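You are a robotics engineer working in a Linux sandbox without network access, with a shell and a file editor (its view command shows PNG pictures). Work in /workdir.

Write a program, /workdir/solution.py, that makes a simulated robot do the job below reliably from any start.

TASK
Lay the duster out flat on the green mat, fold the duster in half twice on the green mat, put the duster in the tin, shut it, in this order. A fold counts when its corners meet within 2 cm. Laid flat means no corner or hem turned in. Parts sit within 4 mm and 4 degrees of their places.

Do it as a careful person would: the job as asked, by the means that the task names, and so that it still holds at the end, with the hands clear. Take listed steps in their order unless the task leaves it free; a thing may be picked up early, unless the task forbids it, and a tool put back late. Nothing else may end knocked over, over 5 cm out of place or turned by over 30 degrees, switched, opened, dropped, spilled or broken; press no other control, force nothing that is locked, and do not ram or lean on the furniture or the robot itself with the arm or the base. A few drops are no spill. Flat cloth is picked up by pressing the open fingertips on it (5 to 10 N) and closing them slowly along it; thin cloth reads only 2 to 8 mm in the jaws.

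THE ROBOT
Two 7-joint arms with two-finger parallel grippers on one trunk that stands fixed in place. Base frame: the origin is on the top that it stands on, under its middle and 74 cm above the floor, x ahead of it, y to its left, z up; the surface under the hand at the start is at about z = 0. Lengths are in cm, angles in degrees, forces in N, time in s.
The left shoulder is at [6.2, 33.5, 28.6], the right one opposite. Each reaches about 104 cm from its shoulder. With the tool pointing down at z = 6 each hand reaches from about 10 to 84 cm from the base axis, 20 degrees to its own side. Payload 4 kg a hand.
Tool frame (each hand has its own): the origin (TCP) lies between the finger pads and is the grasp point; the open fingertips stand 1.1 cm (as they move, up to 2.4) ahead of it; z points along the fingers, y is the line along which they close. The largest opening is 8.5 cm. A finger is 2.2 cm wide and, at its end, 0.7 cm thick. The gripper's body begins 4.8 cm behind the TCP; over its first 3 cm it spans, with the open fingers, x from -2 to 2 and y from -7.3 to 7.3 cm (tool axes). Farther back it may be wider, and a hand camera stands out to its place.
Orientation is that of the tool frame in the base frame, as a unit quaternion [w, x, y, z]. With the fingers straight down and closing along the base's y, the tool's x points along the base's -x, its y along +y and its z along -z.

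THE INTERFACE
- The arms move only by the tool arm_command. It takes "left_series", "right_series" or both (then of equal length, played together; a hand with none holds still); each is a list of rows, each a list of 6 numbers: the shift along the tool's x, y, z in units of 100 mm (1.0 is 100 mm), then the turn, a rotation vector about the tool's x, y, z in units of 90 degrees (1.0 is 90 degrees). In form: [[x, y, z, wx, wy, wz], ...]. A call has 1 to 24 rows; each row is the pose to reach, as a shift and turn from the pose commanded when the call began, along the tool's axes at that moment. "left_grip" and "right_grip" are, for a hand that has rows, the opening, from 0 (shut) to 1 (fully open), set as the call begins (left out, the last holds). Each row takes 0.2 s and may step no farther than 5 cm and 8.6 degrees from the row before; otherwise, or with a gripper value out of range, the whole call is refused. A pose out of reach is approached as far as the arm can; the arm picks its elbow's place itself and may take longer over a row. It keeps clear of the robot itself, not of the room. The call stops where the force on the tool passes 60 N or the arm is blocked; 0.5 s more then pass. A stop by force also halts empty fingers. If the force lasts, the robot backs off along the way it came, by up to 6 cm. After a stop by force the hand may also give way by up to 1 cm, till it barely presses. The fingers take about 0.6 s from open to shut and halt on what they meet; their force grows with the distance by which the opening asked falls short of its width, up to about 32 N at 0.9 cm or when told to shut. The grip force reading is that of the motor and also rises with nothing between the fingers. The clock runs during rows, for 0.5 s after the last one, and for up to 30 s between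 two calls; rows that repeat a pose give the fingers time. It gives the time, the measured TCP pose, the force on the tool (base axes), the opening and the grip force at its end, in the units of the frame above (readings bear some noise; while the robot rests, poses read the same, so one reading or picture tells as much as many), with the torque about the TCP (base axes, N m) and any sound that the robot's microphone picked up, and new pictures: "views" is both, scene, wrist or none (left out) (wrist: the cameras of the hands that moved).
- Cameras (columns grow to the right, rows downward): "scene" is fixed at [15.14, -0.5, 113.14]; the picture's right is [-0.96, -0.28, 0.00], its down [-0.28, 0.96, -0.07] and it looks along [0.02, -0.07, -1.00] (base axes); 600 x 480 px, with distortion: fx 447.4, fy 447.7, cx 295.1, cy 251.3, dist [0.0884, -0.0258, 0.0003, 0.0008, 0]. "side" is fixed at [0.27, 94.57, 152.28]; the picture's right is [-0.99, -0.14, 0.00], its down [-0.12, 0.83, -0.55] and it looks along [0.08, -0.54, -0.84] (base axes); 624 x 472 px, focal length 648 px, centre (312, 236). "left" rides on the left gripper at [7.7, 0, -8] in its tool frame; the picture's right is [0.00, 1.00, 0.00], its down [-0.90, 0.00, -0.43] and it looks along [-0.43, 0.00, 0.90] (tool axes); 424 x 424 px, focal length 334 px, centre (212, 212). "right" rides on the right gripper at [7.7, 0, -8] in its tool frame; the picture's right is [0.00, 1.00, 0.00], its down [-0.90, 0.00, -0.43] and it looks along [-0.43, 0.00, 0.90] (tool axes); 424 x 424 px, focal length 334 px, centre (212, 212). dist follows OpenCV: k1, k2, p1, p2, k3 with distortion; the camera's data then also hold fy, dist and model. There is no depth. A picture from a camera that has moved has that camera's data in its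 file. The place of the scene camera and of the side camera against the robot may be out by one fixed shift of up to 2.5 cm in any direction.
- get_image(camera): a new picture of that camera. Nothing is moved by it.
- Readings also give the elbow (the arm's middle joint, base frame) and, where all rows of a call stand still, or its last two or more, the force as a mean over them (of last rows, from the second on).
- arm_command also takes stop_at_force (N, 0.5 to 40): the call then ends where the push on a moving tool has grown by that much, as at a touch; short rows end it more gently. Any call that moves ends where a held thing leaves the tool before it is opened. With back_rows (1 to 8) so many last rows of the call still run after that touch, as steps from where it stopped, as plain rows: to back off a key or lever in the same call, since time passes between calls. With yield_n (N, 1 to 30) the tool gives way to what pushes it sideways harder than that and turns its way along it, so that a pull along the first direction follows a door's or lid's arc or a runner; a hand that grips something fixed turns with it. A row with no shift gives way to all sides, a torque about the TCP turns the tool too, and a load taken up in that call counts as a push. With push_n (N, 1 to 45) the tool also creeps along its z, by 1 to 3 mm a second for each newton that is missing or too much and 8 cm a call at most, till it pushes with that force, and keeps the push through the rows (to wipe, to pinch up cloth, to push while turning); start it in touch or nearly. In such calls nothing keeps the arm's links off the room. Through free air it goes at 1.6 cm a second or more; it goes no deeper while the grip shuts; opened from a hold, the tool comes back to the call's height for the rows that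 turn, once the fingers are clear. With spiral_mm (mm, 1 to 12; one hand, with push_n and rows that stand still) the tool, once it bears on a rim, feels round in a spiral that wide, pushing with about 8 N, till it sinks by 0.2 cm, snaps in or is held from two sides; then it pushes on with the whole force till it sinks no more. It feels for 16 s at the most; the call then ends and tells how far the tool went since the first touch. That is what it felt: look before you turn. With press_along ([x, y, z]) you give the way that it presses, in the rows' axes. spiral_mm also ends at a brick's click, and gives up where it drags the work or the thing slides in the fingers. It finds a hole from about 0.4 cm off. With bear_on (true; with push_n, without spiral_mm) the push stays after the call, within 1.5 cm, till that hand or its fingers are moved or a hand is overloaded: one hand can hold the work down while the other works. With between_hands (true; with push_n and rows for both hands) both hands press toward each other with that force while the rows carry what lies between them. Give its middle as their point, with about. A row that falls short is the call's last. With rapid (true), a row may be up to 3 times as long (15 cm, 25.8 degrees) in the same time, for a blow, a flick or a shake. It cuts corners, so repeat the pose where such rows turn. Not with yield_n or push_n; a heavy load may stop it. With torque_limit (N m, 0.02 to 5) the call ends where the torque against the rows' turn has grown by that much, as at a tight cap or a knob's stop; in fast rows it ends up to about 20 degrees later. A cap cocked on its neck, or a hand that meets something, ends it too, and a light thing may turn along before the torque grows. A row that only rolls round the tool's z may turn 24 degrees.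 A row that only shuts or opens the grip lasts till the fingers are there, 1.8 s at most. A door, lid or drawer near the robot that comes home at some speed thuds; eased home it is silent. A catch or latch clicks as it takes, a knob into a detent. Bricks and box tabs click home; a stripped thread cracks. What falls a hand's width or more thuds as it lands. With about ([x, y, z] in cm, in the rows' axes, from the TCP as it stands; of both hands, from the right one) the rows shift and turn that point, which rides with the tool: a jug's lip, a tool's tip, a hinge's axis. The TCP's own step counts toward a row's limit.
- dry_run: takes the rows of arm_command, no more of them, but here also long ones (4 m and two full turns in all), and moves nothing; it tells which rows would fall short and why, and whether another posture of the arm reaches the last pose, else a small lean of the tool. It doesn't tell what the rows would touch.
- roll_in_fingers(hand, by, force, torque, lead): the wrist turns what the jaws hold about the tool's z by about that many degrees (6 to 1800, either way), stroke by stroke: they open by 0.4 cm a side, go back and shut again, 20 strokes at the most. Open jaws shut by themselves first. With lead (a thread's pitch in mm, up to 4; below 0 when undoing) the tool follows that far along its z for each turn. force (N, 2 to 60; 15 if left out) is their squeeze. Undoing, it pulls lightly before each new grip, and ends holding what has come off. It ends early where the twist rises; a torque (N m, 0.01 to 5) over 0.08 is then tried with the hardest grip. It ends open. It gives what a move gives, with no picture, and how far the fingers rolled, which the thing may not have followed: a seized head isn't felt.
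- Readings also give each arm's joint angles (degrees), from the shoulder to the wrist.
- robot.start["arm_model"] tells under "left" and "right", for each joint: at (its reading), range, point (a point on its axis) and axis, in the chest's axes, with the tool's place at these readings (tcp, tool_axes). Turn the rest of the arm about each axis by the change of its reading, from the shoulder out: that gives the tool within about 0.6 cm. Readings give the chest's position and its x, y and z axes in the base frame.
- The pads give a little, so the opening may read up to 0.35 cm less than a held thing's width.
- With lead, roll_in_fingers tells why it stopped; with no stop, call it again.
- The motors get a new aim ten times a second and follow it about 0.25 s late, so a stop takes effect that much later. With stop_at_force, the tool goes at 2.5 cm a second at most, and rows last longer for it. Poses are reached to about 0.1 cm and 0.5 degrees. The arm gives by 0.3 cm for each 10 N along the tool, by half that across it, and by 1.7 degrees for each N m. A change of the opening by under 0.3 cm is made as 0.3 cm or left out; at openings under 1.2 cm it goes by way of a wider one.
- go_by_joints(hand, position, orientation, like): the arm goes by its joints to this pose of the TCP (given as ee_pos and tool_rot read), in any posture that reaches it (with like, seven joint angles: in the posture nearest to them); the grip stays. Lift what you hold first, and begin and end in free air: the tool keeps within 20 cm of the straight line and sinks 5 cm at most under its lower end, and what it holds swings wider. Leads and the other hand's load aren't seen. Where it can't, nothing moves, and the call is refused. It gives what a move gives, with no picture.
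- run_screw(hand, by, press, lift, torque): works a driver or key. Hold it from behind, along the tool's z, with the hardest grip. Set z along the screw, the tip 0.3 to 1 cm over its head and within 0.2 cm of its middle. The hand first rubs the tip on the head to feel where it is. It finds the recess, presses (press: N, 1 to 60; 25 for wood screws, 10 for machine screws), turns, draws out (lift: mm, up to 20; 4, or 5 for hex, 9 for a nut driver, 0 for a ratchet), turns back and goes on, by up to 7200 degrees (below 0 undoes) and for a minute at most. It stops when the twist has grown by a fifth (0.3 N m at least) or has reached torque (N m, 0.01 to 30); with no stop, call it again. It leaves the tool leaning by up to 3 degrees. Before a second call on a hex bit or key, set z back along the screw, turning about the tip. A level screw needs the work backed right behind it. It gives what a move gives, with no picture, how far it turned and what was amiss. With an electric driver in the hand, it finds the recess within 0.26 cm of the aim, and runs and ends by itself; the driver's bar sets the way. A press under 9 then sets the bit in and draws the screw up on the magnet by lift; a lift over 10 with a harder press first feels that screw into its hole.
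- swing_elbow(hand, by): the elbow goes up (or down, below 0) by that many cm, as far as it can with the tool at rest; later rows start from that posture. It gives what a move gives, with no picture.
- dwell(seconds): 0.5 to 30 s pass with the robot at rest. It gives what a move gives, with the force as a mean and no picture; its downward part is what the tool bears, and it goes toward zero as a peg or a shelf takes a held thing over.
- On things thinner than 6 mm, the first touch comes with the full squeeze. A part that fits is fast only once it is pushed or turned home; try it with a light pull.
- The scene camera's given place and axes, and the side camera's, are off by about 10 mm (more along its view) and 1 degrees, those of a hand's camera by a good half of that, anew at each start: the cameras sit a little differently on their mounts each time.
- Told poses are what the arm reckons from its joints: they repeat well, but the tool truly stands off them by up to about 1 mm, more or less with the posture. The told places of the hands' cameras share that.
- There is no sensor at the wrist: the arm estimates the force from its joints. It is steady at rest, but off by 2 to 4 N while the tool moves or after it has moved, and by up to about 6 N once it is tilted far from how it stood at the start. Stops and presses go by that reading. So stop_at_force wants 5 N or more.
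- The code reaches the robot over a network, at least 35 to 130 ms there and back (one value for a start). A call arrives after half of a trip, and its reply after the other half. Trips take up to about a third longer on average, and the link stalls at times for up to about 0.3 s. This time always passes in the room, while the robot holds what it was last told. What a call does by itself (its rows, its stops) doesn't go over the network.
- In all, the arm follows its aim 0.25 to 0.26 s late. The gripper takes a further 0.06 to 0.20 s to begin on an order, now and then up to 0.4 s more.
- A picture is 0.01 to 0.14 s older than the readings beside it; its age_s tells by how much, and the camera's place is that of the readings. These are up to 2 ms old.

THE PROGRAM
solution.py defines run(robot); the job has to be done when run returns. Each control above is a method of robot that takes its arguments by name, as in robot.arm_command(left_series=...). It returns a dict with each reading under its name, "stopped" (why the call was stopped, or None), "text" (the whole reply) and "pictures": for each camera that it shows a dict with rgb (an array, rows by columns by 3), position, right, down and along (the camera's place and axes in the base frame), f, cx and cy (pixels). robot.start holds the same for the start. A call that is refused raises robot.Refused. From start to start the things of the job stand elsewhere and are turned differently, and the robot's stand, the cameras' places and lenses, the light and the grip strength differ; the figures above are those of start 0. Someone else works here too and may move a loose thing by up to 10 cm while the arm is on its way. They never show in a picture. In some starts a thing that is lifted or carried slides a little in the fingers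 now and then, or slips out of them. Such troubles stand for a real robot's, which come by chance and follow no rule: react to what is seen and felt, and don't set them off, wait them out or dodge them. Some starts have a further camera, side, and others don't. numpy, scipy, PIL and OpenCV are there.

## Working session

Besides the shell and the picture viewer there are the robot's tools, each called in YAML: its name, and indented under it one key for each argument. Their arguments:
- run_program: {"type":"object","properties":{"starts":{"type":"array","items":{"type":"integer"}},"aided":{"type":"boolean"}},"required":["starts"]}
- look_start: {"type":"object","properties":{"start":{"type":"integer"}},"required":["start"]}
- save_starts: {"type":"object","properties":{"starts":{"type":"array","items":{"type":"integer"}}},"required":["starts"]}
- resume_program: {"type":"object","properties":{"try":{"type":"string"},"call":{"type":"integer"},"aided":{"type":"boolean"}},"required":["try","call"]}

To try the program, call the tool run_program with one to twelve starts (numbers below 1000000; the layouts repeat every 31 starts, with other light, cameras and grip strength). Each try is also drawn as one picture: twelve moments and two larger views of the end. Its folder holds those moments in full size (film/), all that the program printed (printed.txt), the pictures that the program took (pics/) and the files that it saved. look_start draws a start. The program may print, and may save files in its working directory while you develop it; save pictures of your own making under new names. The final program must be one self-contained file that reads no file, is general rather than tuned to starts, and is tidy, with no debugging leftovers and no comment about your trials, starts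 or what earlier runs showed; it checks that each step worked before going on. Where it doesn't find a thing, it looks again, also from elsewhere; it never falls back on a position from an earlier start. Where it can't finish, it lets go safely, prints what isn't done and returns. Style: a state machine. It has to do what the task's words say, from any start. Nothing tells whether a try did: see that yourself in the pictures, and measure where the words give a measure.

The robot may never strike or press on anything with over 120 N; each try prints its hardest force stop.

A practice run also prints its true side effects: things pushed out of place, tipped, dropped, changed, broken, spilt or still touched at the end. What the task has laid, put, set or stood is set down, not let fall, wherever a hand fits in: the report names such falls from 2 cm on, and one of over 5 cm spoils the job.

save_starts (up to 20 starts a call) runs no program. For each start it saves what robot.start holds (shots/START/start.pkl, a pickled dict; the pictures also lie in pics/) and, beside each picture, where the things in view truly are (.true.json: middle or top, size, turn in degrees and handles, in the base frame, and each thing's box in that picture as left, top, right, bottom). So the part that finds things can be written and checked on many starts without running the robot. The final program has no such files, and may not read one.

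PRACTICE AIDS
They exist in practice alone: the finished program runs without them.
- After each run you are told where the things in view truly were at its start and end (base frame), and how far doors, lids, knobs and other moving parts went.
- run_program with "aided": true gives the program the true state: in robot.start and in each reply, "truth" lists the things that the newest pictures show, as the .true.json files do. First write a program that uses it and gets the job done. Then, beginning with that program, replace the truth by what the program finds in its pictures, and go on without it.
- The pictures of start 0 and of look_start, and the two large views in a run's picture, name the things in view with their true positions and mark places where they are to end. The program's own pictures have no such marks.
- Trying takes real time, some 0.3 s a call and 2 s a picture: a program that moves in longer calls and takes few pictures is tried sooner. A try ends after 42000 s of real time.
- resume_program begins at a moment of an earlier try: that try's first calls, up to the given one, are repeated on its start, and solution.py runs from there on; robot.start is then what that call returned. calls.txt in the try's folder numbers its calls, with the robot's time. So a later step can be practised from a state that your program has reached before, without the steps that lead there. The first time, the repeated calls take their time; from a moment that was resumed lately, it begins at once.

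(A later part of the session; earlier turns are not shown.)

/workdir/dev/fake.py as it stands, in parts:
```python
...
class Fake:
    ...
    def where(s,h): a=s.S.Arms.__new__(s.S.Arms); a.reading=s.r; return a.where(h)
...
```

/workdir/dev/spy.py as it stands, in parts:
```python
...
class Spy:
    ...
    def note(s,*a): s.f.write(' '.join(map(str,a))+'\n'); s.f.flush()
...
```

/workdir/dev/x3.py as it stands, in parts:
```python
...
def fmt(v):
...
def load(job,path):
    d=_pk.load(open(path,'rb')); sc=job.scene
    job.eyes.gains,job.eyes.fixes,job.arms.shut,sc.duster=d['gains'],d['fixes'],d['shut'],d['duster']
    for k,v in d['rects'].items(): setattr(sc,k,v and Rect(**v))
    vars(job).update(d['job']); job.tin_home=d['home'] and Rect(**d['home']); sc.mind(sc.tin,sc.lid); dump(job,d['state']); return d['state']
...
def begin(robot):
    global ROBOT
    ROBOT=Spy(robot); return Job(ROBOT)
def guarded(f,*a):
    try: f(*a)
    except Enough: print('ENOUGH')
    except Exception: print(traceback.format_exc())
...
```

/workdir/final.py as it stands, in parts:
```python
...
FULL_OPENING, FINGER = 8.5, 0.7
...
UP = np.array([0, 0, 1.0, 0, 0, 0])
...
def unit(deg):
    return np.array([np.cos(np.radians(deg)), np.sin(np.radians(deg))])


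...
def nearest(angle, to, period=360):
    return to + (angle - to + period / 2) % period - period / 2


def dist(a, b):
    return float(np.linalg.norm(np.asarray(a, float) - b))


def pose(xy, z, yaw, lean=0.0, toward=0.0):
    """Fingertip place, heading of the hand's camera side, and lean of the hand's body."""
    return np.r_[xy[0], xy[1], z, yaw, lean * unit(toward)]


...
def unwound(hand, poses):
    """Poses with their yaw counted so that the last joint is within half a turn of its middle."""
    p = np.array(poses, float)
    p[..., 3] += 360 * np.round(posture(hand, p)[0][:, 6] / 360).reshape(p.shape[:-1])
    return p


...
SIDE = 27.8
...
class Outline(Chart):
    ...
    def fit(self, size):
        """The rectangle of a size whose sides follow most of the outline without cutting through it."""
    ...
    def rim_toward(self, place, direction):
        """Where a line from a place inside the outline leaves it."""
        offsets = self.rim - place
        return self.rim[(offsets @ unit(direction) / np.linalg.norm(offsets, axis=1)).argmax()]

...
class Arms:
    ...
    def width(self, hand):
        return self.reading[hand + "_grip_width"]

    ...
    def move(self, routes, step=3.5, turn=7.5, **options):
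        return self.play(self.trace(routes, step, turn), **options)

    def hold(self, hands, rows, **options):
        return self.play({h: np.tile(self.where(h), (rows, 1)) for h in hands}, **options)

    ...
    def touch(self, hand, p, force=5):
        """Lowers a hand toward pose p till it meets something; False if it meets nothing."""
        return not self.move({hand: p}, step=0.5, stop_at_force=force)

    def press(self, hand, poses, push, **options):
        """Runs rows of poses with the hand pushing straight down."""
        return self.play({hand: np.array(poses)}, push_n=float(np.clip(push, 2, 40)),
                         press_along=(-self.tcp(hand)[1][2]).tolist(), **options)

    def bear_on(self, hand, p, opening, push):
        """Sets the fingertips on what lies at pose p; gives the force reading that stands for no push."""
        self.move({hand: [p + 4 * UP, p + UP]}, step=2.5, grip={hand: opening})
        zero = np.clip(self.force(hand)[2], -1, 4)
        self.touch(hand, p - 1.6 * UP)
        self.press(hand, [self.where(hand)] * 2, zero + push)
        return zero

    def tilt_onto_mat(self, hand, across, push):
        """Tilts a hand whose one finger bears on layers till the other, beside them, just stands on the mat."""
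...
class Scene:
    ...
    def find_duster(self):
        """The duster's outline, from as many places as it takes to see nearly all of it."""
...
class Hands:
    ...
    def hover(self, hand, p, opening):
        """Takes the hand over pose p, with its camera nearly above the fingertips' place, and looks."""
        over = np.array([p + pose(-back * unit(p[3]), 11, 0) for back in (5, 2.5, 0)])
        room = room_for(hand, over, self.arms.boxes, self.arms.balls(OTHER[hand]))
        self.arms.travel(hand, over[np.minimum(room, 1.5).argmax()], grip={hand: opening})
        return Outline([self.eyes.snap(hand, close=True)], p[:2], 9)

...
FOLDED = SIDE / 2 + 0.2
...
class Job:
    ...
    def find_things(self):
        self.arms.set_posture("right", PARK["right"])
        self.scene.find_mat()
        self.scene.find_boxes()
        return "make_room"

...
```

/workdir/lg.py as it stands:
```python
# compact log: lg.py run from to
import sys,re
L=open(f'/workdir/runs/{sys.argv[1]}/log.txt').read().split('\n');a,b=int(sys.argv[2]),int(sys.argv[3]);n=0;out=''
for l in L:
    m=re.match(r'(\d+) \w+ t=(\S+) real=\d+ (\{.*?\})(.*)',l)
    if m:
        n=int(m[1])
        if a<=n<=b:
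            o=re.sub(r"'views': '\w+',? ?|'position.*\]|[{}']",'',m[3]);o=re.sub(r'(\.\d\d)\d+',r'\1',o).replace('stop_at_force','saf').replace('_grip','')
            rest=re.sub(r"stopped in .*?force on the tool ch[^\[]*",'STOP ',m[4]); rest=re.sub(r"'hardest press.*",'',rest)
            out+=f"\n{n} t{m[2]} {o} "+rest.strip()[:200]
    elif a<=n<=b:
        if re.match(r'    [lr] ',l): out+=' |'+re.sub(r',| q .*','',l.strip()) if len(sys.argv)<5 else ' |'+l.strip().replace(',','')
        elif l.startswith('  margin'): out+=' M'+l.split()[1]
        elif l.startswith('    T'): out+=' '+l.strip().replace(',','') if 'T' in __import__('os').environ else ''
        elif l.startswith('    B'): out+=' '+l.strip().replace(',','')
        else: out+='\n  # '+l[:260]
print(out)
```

```bash
cd /workdir; cat > dev/sc1.py <<'E'

RES=('032_start10',123)
def drawn_back(w): return 5.715-np.sqrt(5.715**2-max(w/2-.66,0)**2)
def astride(pin,yaw,inward,w,tilt):
    back=FINGER*(tilt>0); t=np.radians(tilt); side=w/2+back; short=drawn_back(w)
    return pose(pin[:2]-(side*np.cos(t)+short*np.sin(t)-back)*unit(inward),pin[2]+side*np.sin(t)-short*np.cos(t),yaw,tilt,inward)
def rock(arms,hand,pin,yaw,inward,w,tilt,push,grip=True,**k):
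    p=arms.where(hand); t0=p[4:]@unit(inward); w0=arms.width(hand)
    pin=pin+[0,0,p[2]-astride(pin,yaw,inward,w0,t0)[2]]
    if not grip: w=w0
    n=max(int(np.ceil(abs(tilt-t0)/4)),1)
    rows=[astride(pin,yaw,inward,w,t) for t in np.linspace(t0,tilt,n+1)[1:]]
    rows=[astride(pin,yaw,inward,w,t0)]*(2*grip)+rows+rows[-1:]
    if grip: k['grip']={hand:w}
    arms.press(hand,rows,push,**k)
    note('   pinz',round(pin[2],2),'tilt',round(arms.where(hand)[4:]@unit(inward),1),'slip',round((arms.where(hand)-astride(pin,yaw,inward,arms.width(hand),arms.where(hand)[4:]@unit(inward)))[:2]@unit(inward),2))
V='wrist' if VIEWS else 'none'
def scoop(hands,hand,edge,inward,D,steps,e=.65,push=8):
    arms=hands.arms; w=D+.8
    yaw=unwound(hand,pose(edge,1,nearest(inward+90,0,180)))[3]
    close=hands.hover(hand,pose(edge,.5,yaw),w); seen=close.rim_toward(edge+2*unit(inward),inward+180); note('edge',fmt(edge),seen.round(2))
    edge=edge+((seen-edge)@unit(inward))*unit(inward); pin=np.r_[edge+D*unit(inward),.55]
    zero=arms.bear_on(hand,astride(pin,yaw,inward,w,0),w,push); push+=zero
    arms.tilt_onto_mat(hand,unit(inward),push); t=arms.where(hand)[4:]@unit(inward)
    rock(arms,hand,pin,yaw,inward,D-e,t*(w+.3)/(D-e+.3),push,views=V)
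    for ww,tt in steps: rock(arms,hand,pin,yaw,inward,ww,tt,push,grip=ww is not None,views=V)
    for ww,f in ((.5,4),(0,3)): arms.press(hand,[arms.where(hand)+pose(unit(inward)*(arms.width(hand)-max(ww,.45))/2,0,0)]*3,zero+f,grip={hand:ww})
    arms.hold([hand],1,views=V)
    return zero
def put_down(arms,hand,way,zero,w):
    arms.touch(hand,arms.where(hand)-2*UP)
    p=arms.where(hand); pin=np.r_[p[:2]-arms.width(hand)/2*unit(way),p[2]]
    for ww in (2,3.5,5,6.5):
        if ww<=w: rock(arms,hand,pin,p[3],way+180,ww,0,zero+4,views=V if ww in(2,5) else 'none')
    arms.move({hand:arms.where(hand)+10*UP},step=2)
def flip(job,D,steps,e,more=0):
    hands,arms,hand=job.hands,job.arms,'right'
    o=job.scene.find_duster(); strip=o.fit((FOLDED,SIDE)); way=nearest(strip.yaw,0,180)-90
    edge,far=(o.rim_toward(strip.centre,way+t) for t in(180,0))
    zero=scoop(hands,hand,edge,way,D,steps,e)
    p=arms.where(hand); end=far-(D+.3-more)*unit(way); span=dist(p[:2],end)
    route=[pose(p[:2]+s*(end-p[:2]),1+z*span,p[3],l,way) for s,z,l in((.04,.1,0),(.2,.29,0),(.5,.4,8),(.75,.33,18),(.92,.17,22),(1,.04,12))]
    arms.move({hand:route[:3]},step=1.5,views=V); arms.move({hand:route[3:]},step=1.5,views=V)
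    arms.move({hand:pose(end,1.5,p[3])}); put_down(arms,hand,way,zero,6.5)
    job.scene.duster=strip.centre+7*unit(way); job.scene.find_duster()
def trial(job):
    if os.environ.get('V'): job.find_things(); job.scene.duster=np.array([24,15.])
    else: load(job,f'/workdir/runs/{RES[0]}/state{RES[1]:03d}.pk')
    flip(job,5.2,[(None,25),(None,50),(3.9,50),(3.1,45),(None,20),(2.3,0),(1.4,0)],.65)
def run(robot): guarded(trial,begin(robot))
E
sh mk.sh sc1; V=1 python3 dev/fake.py 10 24 15 0 14 27.8 2>&1 | tail -20; python3 lg.py fake_start10 22 70 | cut -c1-170
```

```text
STATE find_things 0 0
39 2 -2.3 [('r', [24, 26, 3, 0, 0, -36], 4.2, -9)]
39 3 -6.6 [('r', [24, 25, 3, 0, 0, -39], 4.1, -22)]
39 4 -8.9 [('r', [24, 25, 3, 0, 0, -43], 3.9, -29)]
39 5 -10.3 [('r', [24, 25, 3, 0, 0, -46], 3.8, -33)]
39 6 -11.2 [('r', [24, 25, 3, 0, 0, -50], 3.6, -36)]
39 7 -11.2 [('r', [24, 25, 3, 0, 0, -50], 3.6, -36)]
40 0 -11.2 [('r', [24, 25, 3, 0, 0, -50], 3.4, -36)]
40 1 -11.2 [('r', [24, 25, 3, 0, 0, -50], 3.4, -36)]
40 2 -11.2 [('r', [24, 25, 3, 0, 0, -50], 3.4, -36)]
40 3 -11.2 [('r', [24, 25, 3, 0, 0, -50], 3.4, -36)]
41 0 -11.3 [('r', [24, 25, 3, 0, 0, -50], 3.2, -36)]
41 1 -11.3 [('r', [24, 25, 3, 0, 0, -50], 3.2, -36)]
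41 2 -10.8 [('r', [24, 25, 3, 0, 0, -47], 3.3, -35)]
41 3 -10.1 [('r', [24, 25, 3, 0, 0, -45], 3.5, -33)]
41 4 -10.1 [('r', [24, 25, 3, 0, 0, -45], 3.5, -33)]
42 0 -8.6 [('r', [24, 25, 3, 0, 0, -41], 3.6, -28)]
42 1 -5.9 [('r', [24, 25, 2, 0, 0, -38], 3.8, -20)]
42 2 -1.0 [('r', [24, 25, 2, 0, 0, -34], 4.0, -5)]
sim 86 cpu 5

22 t34.6 right: 1.0 [''] |r [31.44 4.05 21.85] F [0.0 0.0 0.0] w 8.5 0.0
23 t35.4  [''] |r [31.44 4.05 21.85] F [0.0 0.0 0.0] w 8.5 0.0 B tin [42.0 -10.4] 20.0 0 B tin lid [32.5 -38.0] -82.0 0
24 t35.4 hand: right,  [''] |r [34.63 -25.11 51.85] F [0.0 0.0 0.0] w 8.5 0.0
25 t36.2 right: 1.0 [''] |r [34.63 -25.11 51.85] F [0.0 0.0 0.0] w 8.5 0.0
26 t37.0  [''] |r [34.63 -25.11 51.85] F [0.0 0.0 0.0] w 8.5 0.0 B tin [42.0 -10.4] 20.0 0 B tin lid [32.5 -38.0] -82.0 0
27 t37.0 hand: right,  [''] |r [22.68 10.06 37.85] F [0.0 0.0 0.0] w 8.5 0.0
28 t37.8 right: 1.0 [''] |r [22.68 10.06 37.85] F [0.0 0.0 0.0] w 8.5 0.0
29 t38.6  [''] |r [22.68 10.06 37.85] F [0.0 0.0 0.0] w 8.5 0.0 B tin [42.0 -10.4] 20.0 0 B tin lid [32.5 -38.0] -82.0 0
  # == find_duster [.] -> Outline(a0.504 open1.00 [Tip([31.0, 1.1] 134 q1.00) Tip([31.0, 28.9] -134 q1.00) Tip([17.0, 28.9] -45 q1.00) Tip([17.0, 1.0] 46 q1.00)]) M3.2
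30 t41.6 right: 0.70 [''] |r [21.5 28.91 13.8] F [0.0 0.0 0.0] w 6.0 0.0
31 t42.4  [''] |r [21.5 28.91 13.8] F [0.0 0.0 0.0] w 6.0 0.0 B tin [42.0 -10.4] 20.0 0 B tin lid [32.5 -38.0] -82.0 0
  # == hover [. right [24.0, 28.9, 0.5, -0.0, 0.0, 0.0] 6.00] -> Outline(a0.164 open0.68 [Tip([31.0, 28.9] -135 q0.99) Tip([17.0, 28.9] -45 q0.99)])
  # edge [24.0, 28.9] [23.97 28.9 ]
32 t44.2 right: 0.70 [''] |r [24.0 26.7 3.35] F [0.0 0.0 0.0] w 6.0 0.0
33 t46.0 saf: 5 force [''] |r [24.0 26.7 2.6] F [0.0 0.0 0.0] w 6.0 0.0
34 t47.0 push_n: 8.0 [''] |r [24.0 26.7 2.6] F [0.0 0.0 0.0] M [0.0 0.0 0.0] w 6.0 0.0
35 t48.6 push_n: 8.0 [''] |r [24.0 27.12 2.56] F [0.0 0.0 0.0] M [0.0 0.0 0.0] w 6.0 0.0
36 t50.0 push_n: 8.0 [''] |r [24.0 26.95 2.59] F [0.0 0.0 0.0] M [0.0 0.0 0.0] w 6.0 0.0
  # == tilt_onto_mat [. right [-0.0, -1.0] 8.00] -> 0.68
37 t51.4 right: 0.53, push_n: 8.0 [''] |r [24.0 26.25 2.85] F [0.0 0.0 0.0] M [0.0 0.0 0.0] w 4.55 0.0
  #    pinz 1.12 tilt -8.0 slip -0.0 M3.3
38 t54.0 push_n: 8.0 [''] |r [24.0 24.83 4.25] F [0.0 0.0 0.0] M [0.0 0.0 0.0] w 4.55 0.0
  #    pinz 1.12 tilt 25.0 slip -0.0 M-11.2
39 t56.2 push_n: 8.0 [''] |r [24.0 23.33 4.73] F [0.0 0.0 0.0] M [0.0 0.0 0.0] w 4.55 0.0
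  #    pinz 1.12 tilt 50.0 slip 0.0 M-11.2
40 t57.6 right: 0.45, push_n: 8.0 [''] |r [24.0 23.06 4.54] F [0.0 0.0 0.0] M [0.0 0.0 0.0] w 3.9 0.0
  #    pinz 1.12 tilt 50.0 slip -0.0 M-11.3
41 t59.2 right: 0.36, push_n: 8.0 [''] |r [24.0 23.02 4.29] F [0.0 0.0 0.0] M [0.0 0.0 0.0] w 3.1000000000000005 0.0
  #    pinz 1.13 tilt 45.0 slip -0.0 M-8.6
42 t61.4 push_n: 8.0 [''] |r [24.0 24.36 3.99] F [0.0 0.0 0.0] M [0.0 0.0 0.0] w 3.1000000000000005 0.0
  #    pinz 1.12 tilt 20.0 slip -0.0 M4.4
43 t63.6 right: 0.27, push_n: 8.0 [''] |r [24.0 24.85 3.4] F [0.0 0.0 0.0] M [0.0 0.0 0.0] w 2.3 0.0
  #    pinz 1.12 tilt 0.0 slip 0.0
44 t65.0 right: 0.16, push_n: 8.0 [''] |r [24.0 24.4 3.42] F [0.0 0.0 0.0] M [0.0 0.0 0.0] w 1.4 0.0
  #    pinz 1.12 tilt 0.0 slip 0.0
45 t66.2 right: 0.05, push_n: 4.0 [''] |r [24.0 23.95 3.42] F [0.0 0.0 0.0] M [0.0 0.0 0.0] w 0.5 0.0
46 t67.4 right: 0.0, push_n: 3.0 [''] |r [24.0 23.93 3.42] F [0.0 0.0 0.0] M [0.0 0.0 0.0] w 1.2 0.0
47 t68.2  [''] |r [24.0 23.93 3.42] F [0.0 0.0 0.0] w 1.2 0.0 M5.7
48 t70.6  [''] |r [23.98 14.93 10.22] F [0.0 0.0 0.0] w 1.2 0.0 M2.2
49 t73.0  [''] |r [23.96 6.09 3.94] F [0.0 0.0 0.0] w 1.2 0.0
50 t74.0  [''] |r [23.96 6.57 3.8] F [0.0 0.0 0.0] w 1.2 0.0
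51 t75.4 saf: 5 force [''] |r [23.96 6.57 2.6] F [0.0 0.0 0.0] w 1.2 0.0
52 t76.8 right: 0.23, push_n: 4.0 [''] |r [23.96 6.17 2.59] F [0.0 0.0 0.0] M [0.0 0.0 0.0] w 2.0 0.0
  #    pinz 0.3 tilt 0.0 slip 0.0
53 t78.2 right: 0.41, push_n: 4.0 [''] |r [23.96 5.42 2.5] F [0.0 0.0 0.0] M [0.0 0.0 0.0] w 3.5 0.0
  #    pinz 0.3 tilt 0.0 slip 0.0
54 t79.6 right: 0.58, push_n: 4.0 [''] |r [23.96 4.67 2.3] F [0.0 0.0 0.0] M [0.0 0.0 0.0] w 5.0 0.0
  #    pinz 0.3 tilt 0.0 slip 0.0
55 t81.0 right: 0.76, push_n: 4.0 [''] |r [23.96 3.92 1.98] F [0.0 0.0 0.0] M [0.0 0.0 0.0] w 6.5 0.0
  #    pinz 0.3 tilt 0.0 slip 0.0
56 t82.6  [''] |r [23.96 3.92 11.98] F [0.0 0.0 0.0] w 6.5 0.0 M10.8
57 t84.8 right: 1.0 [''] |r [18.89 8.0 37.85] F [0.0 0.0 0.0] w 8.5 0.0
58 t85.6  [''] |r [18.89 8.0 37.85] F [0.0 0.0 0.0] w 8.5 0.0 B tin [42.0 -10.4] 20.0 0 B tin lid [32.5 -38.0] -82.0 0
  # == find_duster [.] -> Outline(a0.503 open1.00 [Tip([30.9, 0.8] 135 q0.99) Tip([30.9, 28.7] -133 q0.99) Tip([16.9, 28.6] -45 q1.00) Tip([16.9, 0.8] 45 q0.99)])
  # 
```

```bash
cd /workdir && ls && ls dev && wc -l dev/*.py && cat mk.sh ff.sh
```

```text
__pycache__
cal1.pkl
cal31.pkl
cal35.pkl
cal4.pkl
cal8.pkl
common.py
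dev
dev_016
dev_025
dev_028
dev_029
dev_030
dev_031
drift.py
e.py
e1.py
e2.py
f19.txt
f3.txt
ff.sh
final.py
ld.py
lg.py
m.png
m0.png
m1.png
m2.png
mk.sh
mon.py
o.py
off.py
pics
runs
shots
show.py
show2.py
solution.py
st.py
start0
sub.py
t1.py
t10.py
t11.py
t12.py
t13.py
t14.py
t15.py
t16.py
t17.py
t18.py
t2.py
t3.py
t4.py
t5.py
t6.py
t7.py
t8.py
t9.py
v.py
w.py
z.py
arms.py
cloth.py
core.py
eyes.py
fake.py
flat.py
fold.py
fold2.py
fold3.py
fold4.py
full.py
hands.py
lay1.py
lid1.py
main.py
old
sc1.py
scene.py
sight.py
spy.py
tin.py
x3.py
   223 dev/arms.py
   121 dev/cloth.py
   229 dev/core.py
    51 dev/eyes.py
    91 dev/fake.py
   151 dev/flat.py
    45 dev/fold.py
    60 dev/fold2.py
    40 dev/fold3.py
    47 dev/fold4.py
     1 dev/full.py
   146 dev/hands.py
    62 dev/lay1.py
    12 dev/lid1.py
   166 dev/main.py
    50 dev/sc1.py
   116 dev/scene.py
   191 dev/sight.py
    28 dev/spy.py
   130 dev/tin.py
    68 dev/x3.py
  2028 total
cd /workdir/dev; cat core.py sight.py cloth.py arms.py eyes.py scene.py hands.py flat.py fold.py tin.py main.py > ../final.py
if [ -n "$1" ]; then cat ../final.py spy.py x3.py $1.py > ../solution.py; else cp ../final.py ../solution.py; fi; cd ..; python3 -m py_compile solution.py
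for n in "$@"; do (V=1 timeout 550 python3 dev/fake.py $n 2>&1 | grep -v '^[0-9]' | sed 's/^STATE //' | cut -c1-150 | uniq | tail -22 | tr '\n' ';' > /tmp/f$n.txt) & done; wait; for n in "$@"; do echo "[$n] $(cat /tmp/f$n.txt)"; done
```

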